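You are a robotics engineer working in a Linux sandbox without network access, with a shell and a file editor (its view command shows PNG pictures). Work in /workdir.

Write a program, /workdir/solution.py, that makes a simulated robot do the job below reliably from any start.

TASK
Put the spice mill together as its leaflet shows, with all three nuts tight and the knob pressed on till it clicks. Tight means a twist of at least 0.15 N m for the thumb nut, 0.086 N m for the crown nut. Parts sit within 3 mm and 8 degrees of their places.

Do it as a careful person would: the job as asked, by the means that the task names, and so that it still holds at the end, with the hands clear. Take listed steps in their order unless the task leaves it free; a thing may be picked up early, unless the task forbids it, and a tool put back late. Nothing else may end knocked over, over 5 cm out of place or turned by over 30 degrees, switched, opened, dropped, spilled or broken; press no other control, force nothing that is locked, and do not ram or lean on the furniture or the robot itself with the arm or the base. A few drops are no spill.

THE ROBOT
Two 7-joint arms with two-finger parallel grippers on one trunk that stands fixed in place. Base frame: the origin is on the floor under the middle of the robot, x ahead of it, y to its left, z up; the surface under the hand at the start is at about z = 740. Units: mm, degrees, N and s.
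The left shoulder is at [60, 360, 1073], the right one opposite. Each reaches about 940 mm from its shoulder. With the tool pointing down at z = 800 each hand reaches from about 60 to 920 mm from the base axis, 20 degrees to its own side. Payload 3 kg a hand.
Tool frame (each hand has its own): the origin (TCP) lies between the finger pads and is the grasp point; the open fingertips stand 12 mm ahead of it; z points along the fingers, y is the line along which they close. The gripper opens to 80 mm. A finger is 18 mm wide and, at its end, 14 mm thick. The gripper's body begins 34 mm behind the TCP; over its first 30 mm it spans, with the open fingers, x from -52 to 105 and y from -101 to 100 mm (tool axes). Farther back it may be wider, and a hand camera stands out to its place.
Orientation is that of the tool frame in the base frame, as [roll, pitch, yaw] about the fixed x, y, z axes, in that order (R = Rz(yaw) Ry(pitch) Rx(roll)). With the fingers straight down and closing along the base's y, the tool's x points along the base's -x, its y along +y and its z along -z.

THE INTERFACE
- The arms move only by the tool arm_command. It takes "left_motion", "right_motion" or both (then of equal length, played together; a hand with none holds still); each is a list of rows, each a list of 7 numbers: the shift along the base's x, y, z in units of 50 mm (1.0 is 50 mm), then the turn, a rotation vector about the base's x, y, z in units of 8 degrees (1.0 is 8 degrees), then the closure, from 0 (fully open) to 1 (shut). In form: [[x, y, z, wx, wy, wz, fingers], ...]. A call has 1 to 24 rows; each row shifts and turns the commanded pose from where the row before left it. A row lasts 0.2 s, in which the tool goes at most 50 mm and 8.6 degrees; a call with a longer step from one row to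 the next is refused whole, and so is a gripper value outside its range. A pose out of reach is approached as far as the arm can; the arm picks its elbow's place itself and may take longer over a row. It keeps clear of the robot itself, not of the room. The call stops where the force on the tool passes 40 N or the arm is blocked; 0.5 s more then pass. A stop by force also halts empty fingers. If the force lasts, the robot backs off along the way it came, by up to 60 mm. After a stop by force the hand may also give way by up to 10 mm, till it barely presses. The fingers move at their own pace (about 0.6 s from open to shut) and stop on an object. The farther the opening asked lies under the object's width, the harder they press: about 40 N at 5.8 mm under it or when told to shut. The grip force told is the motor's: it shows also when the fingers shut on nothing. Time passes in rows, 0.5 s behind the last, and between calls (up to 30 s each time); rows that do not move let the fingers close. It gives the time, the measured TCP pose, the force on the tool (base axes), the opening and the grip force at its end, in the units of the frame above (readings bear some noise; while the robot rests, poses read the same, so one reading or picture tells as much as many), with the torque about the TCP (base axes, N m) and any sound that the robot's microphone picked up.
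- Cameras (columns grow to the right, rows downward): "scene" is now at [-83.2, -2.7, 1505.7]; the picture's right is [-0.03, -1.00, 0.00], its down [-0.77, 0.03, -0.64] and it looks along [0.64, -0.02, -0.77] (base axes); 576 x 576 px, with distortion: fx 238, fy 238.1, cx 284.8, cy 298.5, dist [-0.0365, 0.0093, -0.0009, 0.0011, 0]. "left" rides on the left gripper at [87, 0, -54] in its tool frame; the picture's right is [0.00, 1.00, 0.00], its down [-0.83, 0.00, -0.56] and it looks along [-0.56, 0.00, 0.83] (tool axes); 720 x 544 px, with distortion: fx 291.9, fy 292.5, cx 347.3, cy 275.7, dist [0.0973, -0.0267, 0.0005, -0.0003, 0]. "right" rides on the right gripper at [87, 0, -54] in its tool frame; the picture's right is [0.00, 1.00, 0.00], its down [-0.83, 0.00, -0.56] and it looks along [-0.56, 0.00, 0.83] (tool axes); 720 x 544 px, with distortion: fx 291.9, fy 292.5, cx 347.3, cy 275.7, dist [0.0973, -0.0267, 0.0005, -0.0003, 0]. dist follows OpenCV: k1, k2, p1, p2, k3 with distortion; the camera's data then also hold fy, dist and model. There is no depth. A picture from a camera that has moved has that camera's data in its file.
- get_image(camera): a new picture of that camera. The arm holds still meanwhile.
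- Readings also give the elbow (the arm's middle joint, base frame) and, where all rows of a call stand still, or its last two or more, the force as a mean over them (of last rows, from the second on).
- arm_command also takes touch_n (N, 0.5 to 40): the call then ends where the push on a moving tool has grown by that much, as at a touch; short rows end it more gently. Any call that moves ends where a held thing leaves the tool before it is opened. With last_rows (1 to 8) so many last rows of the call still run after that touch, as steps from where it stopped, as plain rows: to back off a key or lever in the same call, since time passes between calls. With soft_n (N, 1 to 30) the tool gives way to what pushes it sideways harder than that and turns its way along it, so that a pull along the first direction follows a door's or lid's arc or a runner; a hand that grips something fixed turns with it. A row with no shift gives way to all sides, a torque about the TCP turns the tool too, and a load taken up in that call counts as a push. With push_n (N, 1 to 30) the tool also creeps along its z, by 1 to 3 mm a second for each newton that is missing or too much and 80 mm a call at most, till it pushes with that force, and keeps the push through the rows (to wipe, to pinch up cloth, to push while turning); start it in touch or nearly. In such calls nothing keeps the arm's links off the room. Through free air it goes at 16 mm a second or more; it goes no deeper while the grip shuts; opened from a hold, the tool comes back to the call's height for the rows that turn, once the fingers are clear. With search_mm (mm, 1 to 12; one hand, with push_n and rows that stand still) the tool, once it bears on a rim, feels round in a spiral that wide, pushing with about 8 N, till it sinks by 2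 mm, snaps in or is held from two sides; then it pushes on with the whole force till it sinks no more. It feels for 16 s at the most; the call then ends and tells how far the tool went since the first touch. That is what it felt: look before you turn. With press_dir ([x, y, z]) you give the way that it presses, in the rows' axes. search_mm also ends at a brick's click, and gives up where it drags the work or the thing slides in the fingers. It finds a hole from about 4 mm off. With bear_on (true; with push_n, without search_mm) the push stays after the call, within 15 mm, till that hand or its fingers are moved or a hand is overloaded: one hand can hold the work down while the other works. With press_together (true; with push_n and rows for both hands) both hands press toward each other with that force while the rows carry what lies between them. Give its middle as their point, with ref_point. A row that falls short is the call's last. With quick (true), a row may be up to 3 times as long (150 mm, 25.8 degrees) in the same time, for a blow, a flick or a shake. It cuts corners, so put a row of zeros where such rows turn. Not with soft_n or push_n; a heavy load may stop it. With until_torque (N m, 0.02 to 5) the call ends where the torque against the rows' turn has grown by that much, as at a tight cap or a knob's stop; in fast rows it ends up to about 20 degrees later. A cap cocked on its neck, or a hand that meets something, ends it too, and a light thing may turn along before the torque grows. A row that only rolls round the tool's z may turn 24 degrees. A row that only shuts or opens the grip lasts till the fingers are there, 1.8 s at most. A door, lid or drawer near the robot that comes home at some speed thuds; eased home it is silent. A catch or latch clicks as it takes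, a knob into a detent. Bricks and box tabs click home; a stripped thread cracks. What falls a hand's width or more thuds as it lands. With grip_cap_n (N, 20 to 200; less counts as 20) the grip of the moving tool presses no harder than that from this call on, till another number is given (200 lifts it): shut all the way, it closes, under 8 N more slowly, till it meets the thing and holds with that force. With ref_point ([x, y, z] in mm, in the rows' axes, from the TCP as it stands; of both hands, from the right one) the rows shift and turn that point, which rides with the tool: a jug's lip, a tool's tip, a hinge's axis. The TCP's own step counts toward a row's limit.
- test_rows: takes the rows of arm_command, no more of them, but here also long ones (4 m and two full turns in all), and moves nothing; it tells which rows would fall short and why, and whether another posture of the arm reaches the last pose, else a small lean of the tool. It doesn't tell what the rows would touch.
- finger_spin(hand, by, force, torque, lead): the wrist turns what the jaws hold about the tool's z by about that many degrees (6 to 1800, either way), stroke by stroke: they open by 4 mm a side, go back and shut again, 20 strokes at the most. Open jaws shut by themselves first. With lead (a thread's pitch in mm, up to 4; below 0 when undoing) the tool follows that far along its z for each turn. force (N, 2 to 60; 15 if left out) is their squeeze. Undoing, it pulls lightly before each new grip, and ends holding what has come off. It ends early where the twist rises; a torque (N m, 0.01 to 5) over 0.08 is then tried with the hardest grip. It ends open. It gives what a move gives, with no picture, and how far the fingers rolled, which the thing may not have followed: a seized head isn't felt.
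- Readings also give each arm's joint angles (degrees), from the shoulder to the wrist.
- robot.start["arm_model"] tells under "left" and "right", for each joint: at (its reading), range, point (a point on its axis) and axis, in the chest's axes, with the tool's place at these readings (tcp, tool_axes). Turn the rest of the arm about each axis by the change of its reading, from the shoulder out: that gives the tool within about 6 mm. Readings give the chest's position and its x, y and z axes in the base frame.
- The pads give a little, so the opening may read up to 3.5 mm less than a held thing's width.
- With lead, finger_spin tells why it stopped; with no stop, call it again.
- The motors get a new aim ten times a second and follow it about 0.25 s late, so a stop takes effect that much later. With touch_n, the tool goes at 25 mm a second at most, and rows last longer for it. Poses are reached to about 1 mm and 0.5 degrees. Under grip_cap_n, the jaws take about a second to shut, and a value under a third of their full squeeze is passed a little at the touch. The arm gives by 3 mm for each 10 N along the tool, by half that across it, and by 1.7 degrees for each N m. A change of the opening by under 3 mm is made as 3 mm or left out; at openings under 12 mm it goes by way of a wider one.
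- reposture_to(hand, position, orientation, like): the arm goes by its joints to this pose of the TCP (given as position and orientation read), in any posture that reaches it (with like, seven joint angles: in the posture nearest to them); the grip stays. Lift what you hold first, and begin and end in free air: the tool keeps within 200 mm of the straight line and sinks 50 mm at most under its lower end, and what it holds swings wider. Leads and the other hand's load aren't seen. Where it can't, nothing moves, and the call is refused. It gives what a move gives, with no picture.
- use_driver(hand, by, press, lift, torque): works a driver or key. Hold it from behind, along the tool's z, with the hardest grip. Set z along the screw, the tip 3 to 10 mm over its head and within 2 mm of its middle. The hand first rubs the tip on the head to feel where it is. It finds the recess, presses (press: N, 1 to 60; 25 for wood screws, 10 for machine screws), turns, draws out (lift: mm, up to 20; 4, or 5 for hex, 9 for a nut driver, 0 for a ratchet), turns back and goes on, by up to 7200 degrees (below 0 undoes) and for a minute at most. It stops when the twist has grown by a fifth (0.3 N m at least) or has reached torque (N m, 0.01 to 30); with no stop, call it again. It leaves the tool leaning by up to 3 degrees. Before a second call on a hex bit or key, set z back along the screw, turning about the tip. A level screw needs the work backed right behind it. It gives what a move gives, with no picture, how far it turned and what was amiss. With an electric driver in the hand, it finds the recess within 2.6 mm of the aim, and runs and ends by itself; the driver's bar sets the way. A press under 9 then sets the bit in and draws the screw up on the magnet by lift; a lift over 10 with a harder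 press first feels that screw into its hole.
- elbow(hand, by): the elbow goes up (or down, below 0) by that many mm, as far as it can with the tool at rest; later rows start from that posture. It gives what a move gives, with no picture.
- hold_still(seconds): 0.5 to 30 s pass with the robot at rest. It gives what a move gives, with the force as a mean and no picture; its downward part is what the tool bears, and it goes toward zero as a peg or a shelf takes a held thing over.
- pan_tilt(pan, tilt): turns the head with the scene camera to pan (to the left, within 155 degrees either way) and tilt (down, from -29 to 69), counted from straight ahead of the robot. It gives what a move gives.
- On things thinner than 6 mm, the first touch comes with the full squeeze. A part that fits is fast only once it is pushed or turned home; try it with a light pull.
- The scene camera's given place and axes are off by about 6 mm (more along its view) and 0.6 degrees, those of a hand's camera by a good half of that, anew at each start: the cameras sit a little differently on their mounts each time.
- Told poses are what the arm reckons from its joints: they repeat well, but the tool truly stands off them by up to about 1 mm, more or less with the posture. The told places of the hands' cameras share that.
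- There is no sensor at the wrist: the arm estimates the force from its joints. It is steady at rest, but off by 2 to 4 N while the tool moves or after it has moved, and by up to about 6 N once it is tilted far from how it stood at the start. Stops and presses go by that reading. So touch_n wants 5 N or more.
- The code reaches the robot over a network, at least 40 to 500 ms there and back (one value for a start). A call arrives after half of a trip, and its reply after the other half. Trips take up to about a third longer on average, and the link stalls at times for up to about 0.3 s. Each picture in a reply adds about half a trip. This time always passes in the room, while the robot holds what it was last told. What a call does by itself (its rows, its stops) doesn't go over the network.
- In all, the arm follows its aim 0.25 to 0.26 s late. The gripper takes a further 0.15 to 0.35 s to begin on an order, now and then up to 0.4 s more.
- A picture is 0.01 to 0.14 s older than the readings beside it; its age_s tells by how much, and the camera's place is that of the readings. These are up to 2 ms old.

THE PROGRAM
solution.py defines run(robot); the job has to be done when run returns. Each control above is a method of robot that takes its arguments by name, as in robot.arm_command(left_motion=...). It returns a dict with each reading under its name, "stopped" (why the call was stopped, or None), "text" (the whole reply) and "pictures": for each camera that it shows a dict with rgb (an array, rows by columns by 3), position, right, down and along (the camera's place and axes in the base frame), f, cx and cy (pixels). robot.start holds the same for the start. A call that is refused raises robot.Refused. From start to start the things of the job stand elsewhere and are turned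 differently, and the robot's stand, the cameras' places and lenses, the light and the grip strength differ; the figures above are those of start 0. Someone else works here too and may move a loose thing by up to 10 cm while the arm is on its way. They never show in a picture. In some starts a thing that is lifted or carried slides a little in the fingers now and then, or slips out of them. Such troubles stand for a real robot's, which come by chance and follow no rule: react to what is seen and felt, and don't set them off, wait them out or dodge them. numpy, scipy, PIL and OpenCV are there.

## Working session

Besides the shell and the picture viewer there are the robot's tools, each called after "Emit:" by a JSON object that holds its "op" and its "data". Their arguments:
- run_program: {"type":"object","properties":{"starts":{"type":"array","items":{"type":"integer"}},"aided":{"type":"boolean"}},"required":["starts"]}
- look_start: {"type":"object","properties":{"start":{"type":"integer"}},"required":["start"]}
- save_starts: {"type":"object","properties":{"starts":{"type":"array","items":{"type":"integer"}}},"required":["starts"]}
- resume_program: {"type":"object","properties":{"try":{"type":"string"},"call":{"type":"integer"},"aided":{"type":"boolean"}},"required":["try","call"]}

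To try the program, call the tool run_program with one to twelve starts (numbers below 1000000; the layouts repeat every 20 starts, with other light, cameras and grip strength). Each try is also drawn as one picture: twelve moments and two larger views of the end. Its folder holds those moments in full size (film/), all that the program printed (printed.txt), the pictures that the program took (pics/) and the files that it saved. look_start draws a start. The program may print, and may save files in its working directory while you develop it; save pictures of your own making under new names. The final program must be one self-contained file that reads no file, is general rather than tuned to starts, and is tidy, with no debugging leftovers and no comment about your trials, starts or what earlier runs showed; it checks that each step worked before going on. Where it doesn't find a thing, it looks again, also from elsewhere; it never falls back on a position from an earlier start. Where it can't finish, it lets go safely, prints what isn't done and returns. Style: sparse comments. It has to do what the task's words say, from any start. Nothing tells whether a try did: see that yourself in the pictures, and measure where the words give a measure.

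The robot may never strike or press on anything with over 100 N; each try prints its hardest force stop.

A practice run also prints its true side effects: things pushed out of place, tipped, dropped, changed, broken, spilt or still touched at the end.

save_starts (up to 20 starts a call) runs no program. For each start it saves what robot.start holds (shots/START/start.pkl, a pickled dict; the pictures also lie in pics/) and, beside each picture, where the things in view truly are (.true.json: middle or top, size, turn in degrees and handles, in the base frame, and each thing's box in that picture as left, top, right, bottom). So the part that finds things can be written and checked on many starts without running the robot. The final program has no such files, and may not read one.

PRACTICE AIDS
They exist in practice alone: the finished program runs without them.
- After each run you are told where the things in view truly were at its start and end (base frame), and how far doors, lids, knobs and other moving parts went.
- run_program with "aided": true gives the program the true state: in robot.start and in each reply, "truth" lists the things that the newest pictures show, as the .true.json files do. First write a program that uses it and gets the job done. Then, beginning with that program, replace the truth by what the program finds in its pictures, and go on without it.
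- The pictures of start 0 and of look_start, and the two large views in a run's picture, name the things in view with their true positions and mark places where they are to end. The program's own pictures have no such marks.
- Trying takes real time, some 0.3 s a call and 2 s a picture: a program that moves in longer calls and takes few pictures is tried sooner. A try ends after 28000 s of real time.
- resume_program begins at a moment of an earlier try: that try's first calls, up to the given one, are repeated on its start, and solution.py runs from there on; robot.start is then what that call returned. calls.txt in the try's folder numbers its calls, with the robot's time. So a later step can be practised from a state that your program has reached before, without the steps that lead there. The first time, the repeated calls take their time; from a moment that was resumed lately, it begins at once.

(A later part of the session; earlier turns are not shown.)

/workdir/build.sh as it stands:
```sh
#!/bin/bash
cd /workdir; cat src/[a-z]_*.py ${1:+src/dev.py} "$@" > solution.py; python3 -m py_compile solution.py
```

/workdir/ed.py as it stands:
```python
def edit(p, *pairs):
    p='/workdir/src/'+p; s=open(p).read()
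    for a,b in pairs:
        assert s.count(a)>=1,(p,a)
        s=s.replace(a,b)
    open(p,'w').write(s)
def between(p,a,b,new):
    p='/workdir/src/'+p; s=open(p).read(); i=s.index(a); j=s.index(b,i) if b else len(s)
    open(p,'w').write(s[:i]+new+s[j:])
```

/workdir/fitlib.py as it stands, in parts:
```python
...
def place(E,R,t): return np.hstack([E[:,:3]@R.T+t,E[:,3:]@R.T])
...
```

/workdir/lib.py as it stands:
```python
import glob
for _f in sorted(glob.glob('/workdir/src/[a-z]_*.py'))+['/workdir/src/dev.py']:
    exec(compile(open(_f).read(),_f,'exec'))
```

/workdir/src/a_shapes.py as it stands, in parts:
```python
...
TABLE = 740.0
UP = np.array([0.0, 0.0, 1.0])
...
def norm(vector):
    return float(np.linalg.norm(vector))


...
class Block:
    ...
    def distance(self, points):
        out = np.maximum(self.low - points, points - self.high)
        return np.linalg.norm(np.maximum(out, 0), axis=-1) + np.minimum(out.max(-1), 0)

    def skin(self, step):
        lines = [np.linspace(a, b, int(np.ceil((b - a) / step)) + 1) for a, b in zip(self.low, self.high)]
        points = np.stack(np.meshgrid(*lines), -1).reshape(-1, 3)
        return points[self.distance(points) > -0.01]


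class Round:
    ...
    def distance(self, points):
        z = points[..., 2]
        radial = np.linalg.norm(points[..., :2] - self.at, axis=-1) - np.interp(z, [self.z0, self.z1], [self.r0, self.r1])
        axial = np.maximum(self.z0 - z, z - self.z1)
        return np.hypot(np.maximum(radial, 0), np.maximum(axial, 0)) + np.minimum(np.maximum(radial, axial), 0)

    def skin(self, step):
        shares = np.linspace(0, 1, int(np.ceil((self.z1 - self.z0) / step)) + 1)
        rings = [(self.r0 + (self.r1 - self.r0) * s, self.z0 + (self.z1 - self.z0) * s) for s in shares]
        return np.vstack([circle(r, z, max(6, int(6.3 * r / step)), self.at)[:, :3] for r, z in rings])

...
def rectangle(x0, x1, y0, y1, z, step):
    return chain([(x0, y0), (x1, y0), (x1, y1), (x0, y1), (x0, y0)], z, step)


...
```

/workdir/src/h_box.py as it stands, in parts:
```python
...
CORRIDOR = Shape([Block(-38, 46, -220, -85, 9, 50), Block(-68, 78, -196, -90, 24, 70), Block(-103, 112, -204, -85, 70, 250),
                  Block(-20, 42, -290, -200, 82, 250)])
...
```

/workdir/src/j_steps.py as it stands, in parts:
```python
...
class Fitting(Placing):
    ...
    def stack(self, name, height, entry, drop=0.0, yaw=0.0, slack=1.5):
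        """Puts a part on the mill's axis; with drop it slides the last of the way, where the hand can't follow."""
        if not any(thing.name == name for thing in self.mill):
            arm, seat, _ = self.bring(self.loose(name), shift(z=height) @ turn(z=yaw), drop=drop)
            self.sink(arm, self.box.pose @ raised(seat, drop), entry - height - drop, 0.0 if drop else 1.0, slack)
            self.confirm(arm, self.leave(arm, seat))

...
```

```bash
cd /workdir && cat src/j_steps.py src/dev.py src/exlib.py src/o1.py
```

```text
# ---------------------------------------------------------------- fitting parts

class Fitting(Placing):
    def seatings(self, arm, hold, thing, seat, opening, ways=None):
        """The turns of a seat in the box at which the hand can hold the thing there, best first.
        ways are the directions in the box that the hand may face, each with the arc that it has to roll through."""
        found = []
        yaws = np.arange(0, 360, thing.name != 'spindle' and thing.shape.period or 15)
        if ways:
            yaws = [way - facing(seat @ inverse(hold)) for way, _ in ways]
        for yaw, arc in zip(yaws, [arc for _, arc in ways] if ways else itertools.repeat(0)):
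            turned = seat @ turn(z=yaw)
            tool = self.box.pose @ turned @ inverse(hold)
            if lean_of(tool) < 70 and arm.reaches(tool, roll=arc) and self.clearance(arm, tool, opening, self.mill + [thing]) > 8:
                room = self.clearance(arm, tool, opening, [thing])
                if room > 0.2:
                    strain = arm.strain(tool) if lean_of(tool) > 20 else abs(arm.wrist_angle(tool)) / 30
                    found.append((min(room, 10) - strain, turned))
        return [turned for _, turned in sorted(found, key=lambda pair: -pair[0])]

    def look_at_mill(self, arm, tool, twice=True):
        """Measures the box, and checks what the hand holds, from over a tool pose."""
        top = self.CRUISE + 15 - self.lowest(arm, tool)
        views = self.looks(arm, tool, (top, top + 25), twice and (top, top + 25))
        self.find_box(views, 10)
        if arm.load and self.has_slid(arm, views[-1]):
            self.slides[arm.load.name] += 1
            if self.slides[arm.load.name] < 3:
                raise Failed('the %s has slid in the fingers' % arm.load.name)
        return views

    def bring(self, thing, seat, ways=None, drop=0.0):
        """Fetches the thing and holds it high by its seat. Returns the arm, the seat as turned, and the views."""
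        self.targets[thing.name], release = seat, raised(seat, drop)
        arm = self.fetch(thing, lambda g: self.seatings(g.arm, g.hold, thing, release, g.span + 10, ways))
        release = self.seatings(arm, arm.grasp.hold, thing, release, arm.grasp.span + 10, ways)[0]
        tool = self.box.pose @ release @ inverse(arm.hold)
        if norm(seat[:2, 3]) < 1 and seat[2, 3] > 100:
            beside = [tool @ shift(y=y) for y in (-70, 70)]
            tool = min(beside, key=lambda pose: norm(spot(pose) - arm.shoulder))
        return arm, raised(release, -drop), self.look_at_mill(arm, tool, drop > 0)

    def leave(self, arm, seat):
        thing = arm.load
        self.let_go(arm)
        thing.seat, thing.pose = seat, self.box.pose @ seat
        self.rise(arm)
        return thing

    def height_off(self, views, thing):
        """How far over its seat the thing shows; infinite where it doesn't show there."""
        self.hide(views, thing)
        pose, support = refine(views, thing.shape, thing.pose, (0.4, 0.4, 5, 0.01, 0.01, 3), reaches=(5, 3, 2, 1.5))
        self.note('seated', thing, views, pose, support)
        return pose[2, 3] - thing.pose[2, 3] if support > 0.4 else np.inf

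    def confirm(self, arm, thing):
        """Looks, if need be from more sides, whether the thing sits at its seat."""
        if abs(self.height_off([arm.view()], thing)) > 2:
            views = self.look_at_mill(arm, tool_at(spot(thing.pose), facing(arm.aim)))
            if abs(self.height_off(views, thing)) > 2.5:
                self.forget(thing)
                raise Failed('the %s does not sit at its place' % thing.name)

    def stack(self, name, height, entry, drop=0.0, yaw=0.0, slack=1.5):
        """Puts a part on the mill's axis; with drop it slides the last of the way, where the hand can't follow."""
        if not any(thing.name == name for thing in self.mill):
            arm, seat, _ = self.bring(self.loose(name), shift(z=height) @ turn(z=yaw), drop=drop)
            self.sink(arm, self.box.pose @ raised(seat, drop), entry - height - drop, 0.0 if drop else 1.0, slack)
            self.confirm(arm, self.leave(arm, seat))

    def find_crank(self, views):
        """Measures where the crank points and how it hangs."""
        crank = self.named('crank')[0]
        self.hide(views, crank)
        moves = [turn(z=yaw) @ turn(y=droop) for yaw in range(-15, 15) for droop in (0, 2.5, 5)]
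        seats = [shift(z=133) @ turn(z=yaw) for yaw in range(0, 360, 30)]
        scores = np.array([rate(views, crank.shape, self.box.pose @ seat, moves, 1.0) for seat in seats])
        i, j = np.unravel_index(scores.argmax(), scores.shape)
        pose = self.box.pose @ seats[i] @ moves[j]
        pose, support = refine(views, crank.shape, pose, (0.5, 0.5, 1, 0.01, 2, 5), pose[:3, :3])
        self.note('crank', crank, views, pose, support)
        if support < 0.4:
            raise Failed('the crank does not show on the spindle')
        crank.pose, crank.seat = pose, inverse(self.box.pose) @ pose
        return yaw_of(crank.seat)

    def swing(self, arm, by, step):
        """Takes the hand round the mill's axis."""
        axis = frame(spot(self.box.pose))
        shares = np.linspace(0, 1, int(abs(by) / step) + 2)[1:]
        if not arm.play([axis @ turn(z=by * s) @ inverse(axis) @ arm.aim for s in shares]):
            raise Failed('the crank does not turn')

    def wind(self, arm, nut, thread, way):
        """Runs a nut down in strokes until the twist is felt. way is where the hand faces at mid-stroke."""
        height = nut.seat[2, 3]

        def tool(yaw):
            return self.box.pose @ tool_at([*nut.seat[:2, 3], height + thread.tips + 12], way + yaw)

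        top = self.CRUISE - self.lowest(arm, tool(0))
        if apart(arm.aim, tool(0)) > 5:
            self.travel(arm, raised(tool(0), top), alone=False)
        arm.grip(thread.opening)
        arm.move(raised(tool(0), arm.aim[2, 3] - tool(0)[2, 3]))
        if not arm.ease(tool(0), 10):
            raise Failed('the hand met something at the %s' % nut.name)
        arm.settle(tool(0))
        yaw, cap, free = 0.0, 20, []
        for _ in range(60):
            arm.regrip(thread.opening, nut.seat[2, 3] - height, thread.arc - yaw, cap)
            nut.seat[2, 3] = height
            if not thread.opening - 11 < arm.width < thread.opening - 4:
                self.forget(nut)
                raise Undone('the %s is not between the fingers' % nut.name)
            yaw, felt = thread.arc, []
            if len(free) < 8 or height > thread.tight + 0.8 * thread.pitch:
                free.append(arm.torque[2])
                step = 2 * thread.arc
            else:
                step = 20
            while yaw > -thread.arc:
                step = min(step, yaw + thread.arc)
                if not arm.play(arm.rolls(arm.aim, -step)):
                    raise Failed('the hand was stopped at the %s' % nut.name)
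                yaw -= step
                height = max(height - thread.pitch * step / 360, thread.tight)
                felt.append(arm.torque[2] - np.median(free))
                if len(felt) >= 8 and np.mean(felt[-8:]) > thread.twist + 0.065:
                    self.trace(arm, 'tight %s' % np.round(felt, 2))
                    arm.grip(thread.opening + 3, grip_cap_n=200)
                    nut.seat[2, 3] = thread.tight
                    nut.pose = self.box.pose @ nut.seat
                    return
                step = 4 if max(felt[-2:]) > 0.1 else 20
            self.trace(arm, 'stroke %.1f %s' % (height, np.round(felt, 2)))
            if len(felt) == 1:
                free.append(arm.torque[2])
            elif len(felt) > 12 and np.median(felt) > 0.09:
                cap = 200
        raise Failed('the %s does not get tight' % nut.name)


# ---------------------------------------------------------------- the leaflet's steps

# heights of the nut's foot when set on and when tight, its pitch, the twist asked for,
# and the hand's stroke: half arc, opening, fingertips over the nut's foot
Thread = collections.namedtuple('Thread', 'loose tight pitch twist arc opening tips')
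THUMB = Thread(88.0, 81.3, 1.0, 0.15, 50, 30.5, 7.0)
CROWN = Thread(145.7, 141.3, 0.8, 0.086, 45, 29.5, 3.0)
DRAWER_SEAT = shift(0, -70, 10)

# the drawer's way in, by its right rear corner: place in the box, yaw and dip. The corner comes down on the base plate
# and enters first, then the side finds the slot's wall and the rest swings in
DRAWER_WAY = [shift(x, y, 10 + z) @ turn(z=yaw) @ turn(x=-dip) @ shift(-29, -100) for x, y, z, yaw, dip in (
    (26, -83, 3.5, 8, 3), (26, -74, 3.5, 8, 3), (26, -74, -1, 8, 3), (26, -66, -1, 8, 3), (30.5, -66, -1, 8, 3),
    (31, -66, -1, 0, 3), (29.5, -50, -1, 0, 2), (29, -18, -0.3, 0, 0))]


class Assembly(Fitting):
    def insert_drawer(self):
        self.place_box()
        drawer = self.loose('drawer')
        arm = self.fetch(drawer, lambda g: all(self.seatings(g.arm, g.hold, drawer, DRAWER_WAY[k], 72) for k in (0, -1)),
                         [Thing('corridor', self.box.pose, CORRIDOR)])
        self.look_at_mill(arm, self.box.pose @ DRAWER_WAY[0] @ inverse(arm.hold))
        tools = [self.box.pose @ pose @ inverse(arm.hold) for pose in DRAWER_WAY]
        arm.move(raised(tools[0], 25), step=20)
        if not arm.ease(tools[0], 10):
            raise Failed('the drawer met something before the box')
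        arm.settle(tools[0])
        if not self.slips_in(arm, tools[1:-1]) or not arm.ease(tools[-1], 14):
            arm.move(tools[-2], tools[0], step=8)
            raise Failed('the drawer does not go in')
        self.leave(arm, DRAWER_WAY[-1])

    def slips_in(self, arm, poses):
        """Whether the hand gets through the poses without shoving the box, which gives way unfelt; the other hand watches it."""
        watcher = arm.other
        self.travel(watcher, tool_at(spot(self.box.pose) + [-10, 130 * watcher.sign, 190], -75 * watcher.sign), OPEN, alone=False)
        self.find_box([watcher.view()])
        before = self.box.pose
        went = all(arm.ease(pose, 14) for pose in poses)
        after, support = refine(self.hide([watcher.view()], self.box), self.box.shape, before, UPRIGHT, reaches=(20, 12, 7, 4, 2, 1.5))
        self.trace(arm, 'drawer started %s %.1f %.2f' % (went, apart(before, after), support))
        self.park(watcher)
        if support > 0.45:
            self.set_box(after)
        arm.check_grip()
        return went and support > 0.45 and apart(before, after) < 5

    def close_drawer(self):
        drawer = self.named('drawer')[0]
        for _ in range(4):
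            pusher = tool_at([0, -106.5, 36], 90)
            arm = min(self.arms, key=lambda arm: arm.strain(self.box.pose @ pusher) + arm.parked)
            self.look_at_mill(arm, self.box.pose @ shift(y=-30) @ pusher)
            out = self.drawer_out([arm.view()], drawer)
            if out < 1.5:
                return
            start = self.box.pose @ shift(y=-out - 10) @ pusher
            self.travel(arm, raised(start, 30), 0)
            if not arm.ease(start, 10):
                raise Failed('the hand met something before the drawer')
            arm.ease(self.box.pose @ shift(y=1.5) @ pusher, 15)
            arm.move(self.box.pose @ shift(y=-15) @ pusher, step=15)
            self.rise(arm)
        raise Failed('the drawer does not shut')

    def drawer_out(self, views, drawer):
        """Measures how far the drawer stands out."""
        self.hide(views, drawer)
        outs = np.arange(-2, 100, 1.0)
        knob = self.box.pose @ DRAWER_SEAT @ shift(0, -8, 20) @ turn(x=90)
        scores = [rate(views, SHAPES['drawer knob'], knob @ shift(z=out), [np.eye(4)], 0.6)[0] for out in outs]
        drawer.seat = shift(y=-outs[np.argmax(scores)]) @ DRAWER_SEAT
        drawer.pose = self.box.pose @ drawer.seat
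        self.note('out', Thing('drawer knob', knob), views, knob @ shift(z=outs[np.argmax(scores)]), max(scores))
        return outs[np.argmax(scores)]

    def set_thumb_nut(self, stud):
        if any(t.name == 'thumb nut' and norm(t.seat[:2, 3] - stud) < 1 for t in self.mill[1:]):
            return
        nuts = [t for t in self.named('thumb nut') if t.seat is None] or [self.loose('thumb nut')]
        nut = max(nuts, key=lambda t: t.pose[1, 3] * np.sign(apply(self.box.pose, (*stud, 0))[1] - self.box.pose[1, 3]))
        arm, seat, _ = self.bring(nut, shift(*stud, THUMB.loose), [(bearing(stud) + 180, THUMB.arc)])
        self.sink(arm, self.box.pose @ seat, 96 - THUMB.loose, 1.0, 2.5)
        arm.grip(THUMB.opening)
        arm.load, nut.seat, nut.pose = None, seat, self.box.pose @ seat

    def tighten_thumb_nut(self, stud):
        nut = min((t for t in self.mill if t.name == 'thumb nut'), key=lambda t: norm(t.seat[:2, 3] - stud))
        way = bearing(stud) + 180
        tool = self.box.pose @ tool_at([*stud, 100], way)
        arm = min((arm for arm in self.arms if arm.reaches(tool, 0, THUMB.arc)), key=lambda arm: apart(arm.aim, tool), default=None)
        if not arm:
            raise Failed('the thumb nut is out of reach')
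        self.park(arm.other)
        self.wind(arm, nut, THUMB, way)
        self.rise(arm)
        views = self.look_at_mill(arm, tool)
        if abs(self.height_off(views, nut)) > 2.5:
            raise Failed('the thumb nut is not down on the hopper')

    def fit_crank(self):
        crank = self.loose('crank')
        arm = min(self.arms, key=lambda arm: arm.parked)
        views = self.look_at_mill(arm, tool_at(spot(self.box.pose), bearing(spot(self.box.pose) - arm.shoulder)))
        spindle = self.named('spindle')[0]
        self.hide(views, spindle)
        pose, _ = sweep(views, SHAPES['square'], spindle.pose, 1.5, 0.5, range(-45, 45, 3))
        pose, support = refine(views, SHAPES['square'], pose, (1, 1, 0.5, 0.01, 0.01, 5), reaches=(2, 1.5, 1.5))
        self.note('square', Thing('square', spindle.pose), views, pose, support)
        if support < 0.4:
            raise Failed("the spindle's square does not show")
        yaw = wrap(yaw_of(pose) - yaw_of(self.box.pose), 90)
        arm, seat, _ = self.bring(crank, shift(z=133.5) @ turn(z=yaw))
        self.sink(arm, self.box.pose @ seat, TIP - 133.5, 0.5)
        self.swing(arm, -yaw_of(inverse(self.box.pose) @ arm.pose @ arm.hold), 4)
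        self.leave(arm, shift(z=133))
        self.find_crank(self.look_at_mill(arm, arm.aim))

    def tighten_crown_nut(self):
        """One hand forks the crank's end, so that the spindle can't turn along."""
        arm, helper = self.arms
        nut = self.named('crown nut')[0]
        yaw = self.find_crank(self.look_at_mill(arm, self.box.pose @ tool_at([0, 0, 160], 90)))
        if abs(yaw) > 25:
            yaw = self.point_crank()
        fork = self.box.pose @ turn(z=yaw) @ tool_at([78, 0, 136], 180, 65)
        self.travel(helper, fork @ shift(z=-45), 50)
        if not helper.ease(fork, 10):
            raise Failed('the hand met something at the crank')
        helper.settle(fork)
        helper.grip(20.5)
        self.swing(helper, -yaw, 3)
        self.wind(arm, nut, CROWN, 0)
        self.rise(arm)
        helper.grip(40)
        helper.move(helper.aim @ shift(z=-45), step=15)
        views = self.look_at_mill(arm, self.box.pose @ tool_at([0, 0, 160], 90))
        self.find_crank(views)
        if abs(self.height_off(views, nut)) > 2.5:
            raise Failed('the crown nut is not down on the crank')

    def press_knob(self):
        knob, crank = self.loose('knob'), self.named('crank')[0]
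        pin = shift(CRANK_THROW, 0, 8)
        arm, seat, views = self.bring(knob, frame(spot(crank.seat @ pin)), [(0, 0), (180, 0)])
        self.find_crank(views)
        seat[:3, 3] = spot(crank.seat @ pin)
        arm.clicked = False
        self.sink(arm, self.box.pose @ seat, 13, 0.0, 5.0)
        for force in (12, 18, 24, 30, 30, 30):
            if not arm.clicked:
                arm.play([arm.aim] * 6, push_n=force)
                self.trace(arm, 'push %.1f' % self.left_to_go(arm, self.box.pose @ seat))
        if not arm.clicked:
            raise Failed('the knob does not click')
        arm.play([arm.aim] * 4, push_n=2)
        self.leave(arm, seat)

    def point_crank(self):
        """Nudges the crank, between nearly shut fingers, to where the leaflet has it. Returns what is left."""
        crank, knobs = self.named('crank')[0], [t for t in self.mill if t.name == 'knob']
        cage, height = (27.5, 172) if knobs else (19.5, 144)
        arm = self.arms[1]
        for trial in range(6):
            yaw = self.find_crank(self.look_at_mill(arm, self.box.pose @ turn(z=yaw_of(crank.seat)) @ tool_at([50, 0, height], 180)))
            for knob in knobs:
                knob.seat = crank.seat @ shift(CRANK_THROW, 0, 8)
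                knob.pose = self.box.pose @ knob.seat
            if abs(yaw) < 1 + trial / 4:
                return yaw
            tool = self.box.pose @ turn(z=yaw) @ tool_at([CRANK_THROW if knobs else 50, 0, height], 180)
            self.travel(arm, raised(tool, 30), cage + 14)
            if not arm.ease(tool, 8):
                raise Failed('the hand met something at the crank')
            arm.settle(tool)
            arm.grip(cage)
            self.swing(arm, -yaw, 1.5)
            arm.settle(self.box.pose @ turn(z=-yaw) @ inverse(self.box.pose) @ tool)
            arm.grip(cage + 12)
            self.rise(arm)
        raise Failed('the crank does not stay where it should point')

    def recover(self):
        """Frees the hands after a step that went wrong; what one still holds goes back where it was."""
        for arm in self.arms:
            if arm.load and arm.grip(0) < arm.grasp.span / 2:
                self.forget(arm.load)
                arm.load = None
            if not arm.load and arm.opening < 28:
                arm.grip(max(arm.width + 8, arm.opening), grip_cap_n=200)
            if not arm.load and lean_of(arm.aim) > 50:
                arm.move(arm.aim @ shift(z=-45), step=15)
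            self.rise(arm)
        for arm in self.arms:
            if arm.load:
                self.put_down(arm, arm.origin, arm.origin)

    def steps(self):
        yield 'the drawer', self.insert_drawer
        yield 'shutting the drawer', self.close_drawer
        yield 'the spindle', lambda: self.stack('spindle', 48, BUSH)
        yield 'the cone burr', lambda: self.stack('cone', 66.5, TIP, 40.5)
        yield 'the ring burr', lambda: self.stack('ring', 70, TIP, 29)
        yield 'the spacer', lambda: self.stack('spacer', 86.5, TIP, 13)
        yield 'the hopper', lambda: self.stack('hopper', LID, TIP - 30, yaw=-45)
        for order, stud in zip(('first', 'second'), STUDS):
            yield 'the %s thumb nut' % order, functools.partial(self.set_thumb_nut, stud)
            yield 'tightening the %s thumb nut' % order, functools.partial(self.tighten_thumb_nut, stud)
        yield 'the washer', lambda: self.stack('washer', 120, TIP)
        yield 'the collar', lambda: self.stack('collar', 125, TIP)
        yield 'the crank', self.fit_crank
        yield 'the crown nut', lambda: self.stack('crown nut', CROWN.loose, TIP, slack=2.2)
        yield 'tightening the crown nut', self.tighten_crown_nut
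        yield 'the knob', self.press_knob
        yield 'pointing the crank', self.point_crank

    def work(self, index=0, unsure=True):
        steps, failures = list(self.steps()), collections.Counter()
        while index < len(steps) and failures[index] < 6:
            try:
                if unsure:
                    self.recover()
                    self.survey()
                    unsure = False
                steps[index][1]()
                self.note_step(index, steps[index][0])
                index += 1
            except (Failed, self.robot.Refused) as trouble:
                print('Trouble with %s: %s.' % (steps[index][0], trouble))
                self.note_trouble()
                failures[index] += 1
                index -= isinstance(trouble, Undone)
                unsure = True
        try:
            self.recover()
            for arm in self.arms:
                self.park(arm)
        except (Failed, self.robot.Refused) as trouble:
            print('The hands are not back at rest: %s.' % trouble)
        undone = ', '.join(name for name, _ in steps[index:])
        print('Not done: %s.' % undone if undone else 'The spice mill is put together.')


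def run(robot):
    Assembly(robot).work()


# ---------------- dev tail
import pickle, time, os
np.set_printoptions(precision=2, suppress=True, linewidth=200)
NAMES = {'spice mill box': 'box', 'mill drawer': 'drawer', 'mill spindle': 'spindle', 'cone burr': 'cone', 'ring burr': 'ring', 'brass spacer': 'spacer', 'mill hopper': 'hopper', 'nylon washer': 'washer', 'copper collar': 'collar', 'mill crank': 'crank', 'thumb nut': 'thumb nut', 'crown nut': 'crown nut', 'crank knob': 'knob', 'spindle block': 'block'}
def true_pose(t):
    n = NAMES[t['name']]; x, y, z = t['centre']; a = t['yaw']
    if n == 'drawer': return standing(x, y, a) @ shift(0, -35.5, 0)
    if n == 'crank': return standing(x, y, a) @ shift(-36, 0, 0)
    if n == 'hopper': return standing(x, y, a - 45)
    if n == 'spindle': return standing(x, y, a, 6)
    if n == 'knob' and t['tilt'] > 45: return standing(x, y, a, 13) @ turn(y=-90) @ shift(z=-17)
    return standing(x, y, a)
def truths(things):
    return [(NAMES[t['name']], true_pose(t)) for t in things if t['name'] in NAMES]
def overlay(view, shape, pose, size=300, text=''):
    e = view.edges(shape, pose); allp = view.pixels(apply(pose, shape.skin))
    uv = view.pixels(apply(pose, e[:, :3])) if len(e) else np.zeros((0, 2))
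    mid = (allp.min(0) + allp.max(0)) / 2; half = min(max((allp.max(0) - allp.min(0)).max() / 2 + 14, 30), 330); s = size / 2 / half
    M = np.array([[-s, 0, size / 2 + s * mid[0]], [0, -s, size / 2 + s * mid[1]]])
    a = cv2.warpAffine(np.ascontiguousarray(view.picture['rgb'][..., ::-1]), M, (size, size), flags=cv2.INTER_CUBIC)
    a = np.clip((a / 255.) ** .8 * 255, 0, 255).astype(np.uint8)
    for u in uv @ M[:, :2].T + M[:, 2]: cv2.circle(a, (int(round(u[0])), int(round(u[1]))), 1, (255, 255, 0), -1)
    cv2.putText(a, text, (3, 14), 0, .45, (0, 255, 255), 1)
    return a
def sheet(ims, cols=5):
    ims = list(ims)
    while len(ims) % cols: ims.append(ims[0] * 0)
    return np.vstack([np.hstack(ims[i:i + cols]) for i in range(0, len(ims), cols)])
def fmt(p): return f'[{p[0,3]:.2f} {p[1,3]:.2f} {p[2,3]-TABLE:.2f} yaw {yaw_of(p):.2f} tilt {tilt_of(p):.2f}]'
def state(arm, tag=''):
    print(f'  {tag} t={arm.reading["time_s"]} {arm.side} p={spot(arm.pose)-[0,0,TABLE]} err={spot(arm.pose)-spot(arm.aim)} rot={rotation_between(arm.aim,arm.pose)} F={arm.force} T={arm.torque} w={arm.width} gf={arm.reading[arm.side+"_grip_force"]} stop={arm.stopped}', extra(arm.reading))
def extra(r):
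    return [l for l in r['text'].split('\n') if not l.startswith(('left_', 'right_', 'time_s', 'chest', 'head pan')) and 'joints allow' not in l and l != r['stopped']]
IMS = []; LOG = open('log.txt', 'w', buffering=1); TRUTH = {}
def log(*a): print(*a, file=LOG)
def show(view, shape, pose, text=''):
    IMS.append(overlay(view, shape, pose, size=220, text=f'{len(IMS)} {text}')); n = (len(IMS) - 1) // 40
    cv2.imwrite(f'sheet{n}.jpg', sheet(IMS[40 * n:], 8))
def note(self, tag, thing, views, pose, support, was=None):
    was = thing.pose if was is None else was; err = ''
    ts = [t for t in self.robot.truth if NAMES.get(t['name']) == thing.name]
    if ts:
        c = apply(pose, thing.shape.middle); t = min(ts, key=lambda t: norm(c - t['centre'])); err = f'ERR {(c - t["centre"]).round(1)} true yaw {t["yaw"]} tilt {t["tilt"]}'
    log(f'#{len(IMS)} c{self.robot.n} {tag} {thing.name} {fmt(pose)} d={spot(pose) - spot(was)} r={rotation_between(was, pose)} s={support:.2f} {err}')
    if tag != 'spotted' or support < .5: show(views[-1], thing.shape, pose, f'{tag} {thing.name} {support:.2f}')
def trace(self, arm, tag):
    log(f'  c{self.robot.n} {tag} | t={arm.reading["time_s"]} {arm.side} p={(spot(arm.pose)-[0,0,TABLE]).round(1)} F={arm.force} w={arm.width}', (arm.stopped or '')[:70], [l[:150] for l in extra(arm.reading) if not l.startswith('stops so')] or '')
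def note_step(self, index, name):
    log(f'=== done {index} {name} call {self.robot.n} t={self.arms[0].reading["time_s"]}'); save(self, f'step{index}')
def note_trouble(self):
    import traceback; log('!!! TROUBLE', ' < '.join(f'{f.name}:{f.lineno}' for f in traceback.extract_tb(sys.exc_info()[2])[::-1]), sys.exc_info()[1])
    for a in self.arms: trace(self, a, 'state')
    if hasattr(self, 'patience'):
        self.patience -= 1
        if self.patience < 0: raise SystemExit('out of patience')
import sys
Bench.note, Bench.trace, Bench.note_step, Bench.note_trouble = note, trace, note_step, note_trouble
class Counter:
    def __init__(self, robot, n=0): self.robot, self.n, self.start, self.Refused, self.truth = robot, n, robot.start, robot.Refused, []
    def __getattr__(self, k):
        f = getattr(self.robot, k)
        def g(**a):
            self.n += 1; r = f(**a)
            if k == 'get_image': self.truth = r.get('truth') or []
            elif 'heard' in r['text'] or (r['stopped'] and 'as was asked' not in r['stopped']): log(f'  c{self.n} EVENT', (r['stopped'] or '')[:160], [l[:100] for l in extra(r)])
            return r
        return g
def save(b, name):
    d = dict(n=b.robot.n, things=[(t.name, t.pose, t.seat) for t in b.things], surveys=b.surveys, terrain=[(f.shape.heights, f.shape.low) for f in b.fixtures], targets=b.targets,
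             arms=[(a.mount, a.opening, a.aim, a.parked) for a in b.arms])
    pickle.dump(d, open(name + '.pkl', 'wb'))
def load(robot, path):
    d = pickle.load(open('/workdir/runs/' + path + '.pkl', 'rb')); b = Assembly(Counter(robot, d['n'])); b.calibrated = True; b.surveys = d['surveys']; b.targets = d.get('targets', {})
    for n, p, s in d['things']: t = Thing(n, p); t.seat = s; b.things.append(t)
    for a, (m, o, aim, parked) in zip(b.arms, d['arms']): a.mount, a.opening, a.aim, a.parked = m, o, aim, parked
    for h, low in d['terrain']: b.fixtures.append(terrain(h, low))
    return b
def terrain(h, low):
    t = Terrain.__new__(Terrain); t.heights, t.low = h, low
    t.field = t.distances(); t.high = low + 4 * (np.array(t.field.shape) - 1)
    t.skin, t.radius, t.height, t.middle = np.zeros((0, 3)), np.inf, 0.0, low
    return Thing('clutter', standing(0, 0), t)
def run(robot):
    b = Assembly(Counter(robot)); b.patience = PATIENCE
    if LAST is not None: steps = list(b.steps())[:LAST]; b.steps = lambda: steps
    b.work()
PATIENCE, LAST = 4, None
PATIENCE, LAST = 4, None
```

```bash
cd /workdir && cat t4.py ed.py && python3 - <<'E'
from ed import *
between('h_box.py', "        rim = rectangle(-85", "        parts = self.things[1:]", '''        rim, lane = rectangle(-85, 85, -85, 85, 4, 20)[:, :3], CORRIDOR.skin[::7]
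        ends = [(places[i, j], turns[k]) for i, j, k in zip(*np.nonzero(goals))]
        effort = np.full(goals.shape, np.inf)
        effort[goals] = np.broadcast_to(askew, goals.shape)[goals] / 4 + [norm(place[:2] - (620, 0)) / 25 for place, _ in ends]
        for fixture in self.fixtures:
            room = np.stack([fixture.shape.distance(places[:, :, None] + rim @ r.T - TABLE * UP).min(-1) for r in turns], -1)
            closed |= room < min(10, room[start])
            effort[goals] += [60 * (fixture.shape.distance(place + lane @ r.T - TABLE * UP).min() < 0) for place, r in ends]

''')
E
sed -n 55,85p src/h_box.py
```

```text
# offline planning test: whole job with faked motions
from lib import *
import sys, layouts, resource
os.chdir('/tmp'); exec(open('/workdir/src/exlib.py').read()); os.chdir('/workdir')
class R:
    start=pickle.load(open('shots/1/start.pkl','rb')); Refused=Exception
def bench(s):
    b=Assembly(Counter(R))
    if os.path.exists(f'pics/bench{s+20}.pkl'):
        things,te=pickle.load(open(f'pics/bench{s+20}.pkl','rb')); b.fixtures=[terrain(te['heights'],te['low'])]
    else:
        things=sorted(truths(layouts.layout(s)),key=lambda t:t[0]!='box')
    b.things=[Thing(n,p) for n,p in things]; b.said=[]
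    def pick(t,g):
        tool=t.pose@inverse(g.hold); a=g.arm; a.load,a.hold,a.grasp=t,g.hold,g; b.said.append(f'{t.name[:4]}{a.side[0].upper()}{lean_of(tool):.0f}'.replace('L0','L').replace('R0','R')); return a
    def put(a,p,r): a.load.pose=p; a.load=None; b.said[-1]='('+b.said[-1]+')'
    def drag(full):
        path,a,g=b.box_grip(full); assert len(path)>1; b.said.append(f'{len(full)}/'); b.said.append(f'DRAG{len(path)}{a.side[0]}[{path[-1][0,3]:.0f},{path[-1][1,3]:.0f},{yaw_of(path[-1]):.0f}]'); b.paths.append(path); b.set_box(path[-1])
    b.pick,b.put_down,b.move_box=pick,put,drag; b.look_at_mill=lambda a,t,w=0:[]; b.paths=[]
    return b
def draw(b,im,col):
    px=lambda p:(int(220-p[1]*.44),int(330-(p[0]-280)*.44))
    for t in b.things:
        cv2.polylines(im,[cv2.convexHull(np.array([px(q) for q in apply(t.pose,t.shape.skin)]))],True,col,1)
    cv2.line(im,px(spot(b.box.pose)),px(apply(b.box.pose,(0,-208,0))),col,2)
    for path in b.paths: cv2.polylines(im,[np.array([px(spot(p)) for p in path])],False,(255,0,0),1)
ims=[]
for s in map(int,sys.argv[2:]):
    b=bench(s); t0=time.time(); im=np.full((330,440,3),255,np.uint8); draw(b,im,(170,170,170))
    try:
        b.place_box(); draw(b,im,(0,0,200)); b.said.append(f'{time.time()-t0:.0f}s|')
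        if sys.argv[1]=='box': raise Failed('')
        d=b.loose('drawer'); a=b.fetch(d,lambda g:all(b.seatings(g.arm,g.hold,d,DRAWER_WAY[o],72) for o in (0,-1)),[Thing('c',b.box.pose,CORRIDOR)]); a.load=None; d.seat=DRAWER_SEAT; b.set_box(b.box.pose)
        for n,seat,drop,ways in [('spindle',shift(z=48),0,None),('cone',shift(z=107),40.5,None),('ring',shift(z=99),29,None),('spacer',shift(z=99.5),13,None),('hopper',shift(z=78)@turn(z=-45),0,None)]+[('thumb nut',shift(*q,88),6.7,[(bearing(q)+180,50)]) for q in STUDS]+[('washer',shift(z=120),0,None),('collar',shift(z=125),0,None),('crank',shift(z=133.5),0,None),('crown nut',shift(z=145.7),4.4,None),('knob',shift(72,0,141),0,[(0,0),(180,0)])]:
            if not b.named(n) or all(t.seat is not None for t in b.named(n)): continue
            t=b.loose(n); a,st,_=b.bring(t,seat,ways); a.load=None; t.seat=raised(st,-drop); b.set_box(b.box.pose)
    except Failed as e: b.said.append('FAILED '+str(e))
    print(s,' '.join(b.said),f'{time.time()-t0:.0f}s {resource.getrusage(0).ru_maxrss>>10}MB',flush=True); cv2.putText(im,str(s),(5,20),0,.6,(0,0,255),2); ims.append(im)
cv2.imwrite(f'pics/plan{sys.argv[1]}.png',sheet(ims,4))
def edit(p, *pairs):
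    p='/workdir/src/'+p; s=open(p).read()
    for a,b in pairs:
        assert s.count(a)>=1,(p,a)
        s=s.replace(a,b)
    open(p,'w').write(s)
def between(p,a,b,new):
    p='/workdir/src/'+p; s=open(p).read(); i=s.index(a); j=s.index(b,i) if b else len(s)
    open(p,'w').write(s[:i]+new+s[j:])
        excess = np.maximum(excess, askew - 12)
        goals = excess <= 0
        goals[start] = excess[start] < 4
        closed = np.broadcast_to((stretch[arm] > max(stretch[arm][start], 760)) | (places[..., :1] < 480), goals.shape).copy()

        rim, lane = rectangle(-85, 85, -85, 85, 4, 20)[:, :3], CORRIDOR.skin[::7]
        ends = [(places[i, j], turns[k]) for i, j, k in zip(*np.nonzero(goals))]
        effort = np.full(goals.shape, np.inf)
        effort[goals] = np.broadcast_to(askew, goals.shape)[goals] / 4 + [norm(place[:2] - (620, 0)) / 25 for place, _ in ends]
        for fixture in self.fixtures:
            room = np.stack([fixture.shape.distance(places[:, :, None] + rim @ r.T - TABLE * UP).min(-1) for r in turns], -1)
            closed |= room < min(10, room[start])
            effort[goals] += [60 * (fixture.shape.distance(place + lane @ r.T - TABLE * UP).min() < 0) for place, r in ends]

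        parts = self.things[1:]
        hits, blocks = np.zeros((2, *goals.shape), int)
        for bit, part in enumerate(parts):
            points = apply(part.pose, part.shape.skin[::1 + len(part.shape.skin) // 150])
            room = np.stack([np.linalg.norm(np.maximum(abs(((points - places[:, :, None]) @ r)[..., :2]) - 85, 0), axis=-1).min(-1)
                             for r in turns], -1)
            hit = room < min(11, room[start] - 0.5)
            block = CORRIDOR.distance((points - goal_places[:, None]) @ goal_turns).min(-1) < 3
            block &= part.name != 'drawer'
            if part in self.movable:
                effort[goals] += np.clip(50 - room[goals], 0, 30) / 3 + 200 * (room[goals] < berths[part])
            if part in fixed:
                closed |= hit
                effort[goals] += np.where(block, np.inf, 0)
            else:
                hits |= hit.astype(int) << bit
                blocks[goals] |= block.astype(int) << bit
```

```bash
cd /workdir && python3 - <<'E'
from ed import *
edit('h_box.py', ("block = CORRIDOR.distance((points - goal_places[:, None]) @ goal_turns).min(-1) < 3", "block = np.array([CORRIDOR.distance((points - place) @ r).min() < 3 for place, r in ends], bool)"))
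E
./build.sh; cat lib.py; (python3 t4.py box 0 1 2 3 & python3 t4.py box 5 7 12 14; wait)
```

```text
import glob
for _f in sorted(glob.glob('/workdir/src/[a-z]_*.py'))+['/workdir/src/dev.py']:
    exec(compile(open(_f).read(),_f,'exec'))
0 7/ DRAG7l[628,-68,-83] 10s| FAILED  10s 116MB
1 5s| FAILED  5s 127MB
5 (spacL15) 25/ DRAG25l[673,-23,-80] 17s| FAILED  17s 117MB
7 14/ DRAG14r[678,-5,-79] 10s| FAILED  10s 128MB
2 (knobR24) 19/ DRAG19l[600,-66,-89] 15s| FAILED  15s 135MB
12 24/ DRAG24r[598,-118,-84] 10s| FAILED  10s 135MB
3 14/ DRAG14l[644,69,-84] 9s| FAILED  9s 140MB
14 23/ DRAG23r[618,-100,-88] 10s| FAILED  10s 135MB
```

```bash
cd /workdir && ./build.sh src/exlib.py src/o1.py && echo ok && free -m && cat lg.sh && ls runs | tail -15 && du -sh runs
```

```text
ok
               total        used        free      shared  buff/cache   available
Mem:            3984         319        3486          13         403        3665
Swap:              0           0           0
#!/bin/bash
# lg.sh RUN PATTERN [grep options]
r=$1; p=$2; shift; shift
grep -v -E "spotted|stroke|state \|" runs/$r/log.txt | sed -E 's/ r=\[[^]]*\]//; s/tilt 0.0[01]//; s/  +/ /g; s/; the commanded pose is now the measured one//; s/\(the readings are from after the stop\)//; s/stopped in row ([0-9]+) \([a-z]+ hand\): the force on the tool changed by as much?/TOUCH/; s/ \| t=[0-9.]+//' | awk -v a=${A:-0} -v b=${B:-9999} '{if (match($0,/ c[0-9]+ /)) c=substr($0,RSTART+2,RLENGTH-3)+0; if (c>=a && c<=b) print}' | grep -E "$@" "$p" | cut -c1-${W:-165}
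027_start0
027_start4
027_start5
028_start1
028_start10
028_start11
028_start12
028_start2
028_start3
028_start4
028_start5
028_start6
028_start7
028_start8
028_start9
1.5G	runs
```

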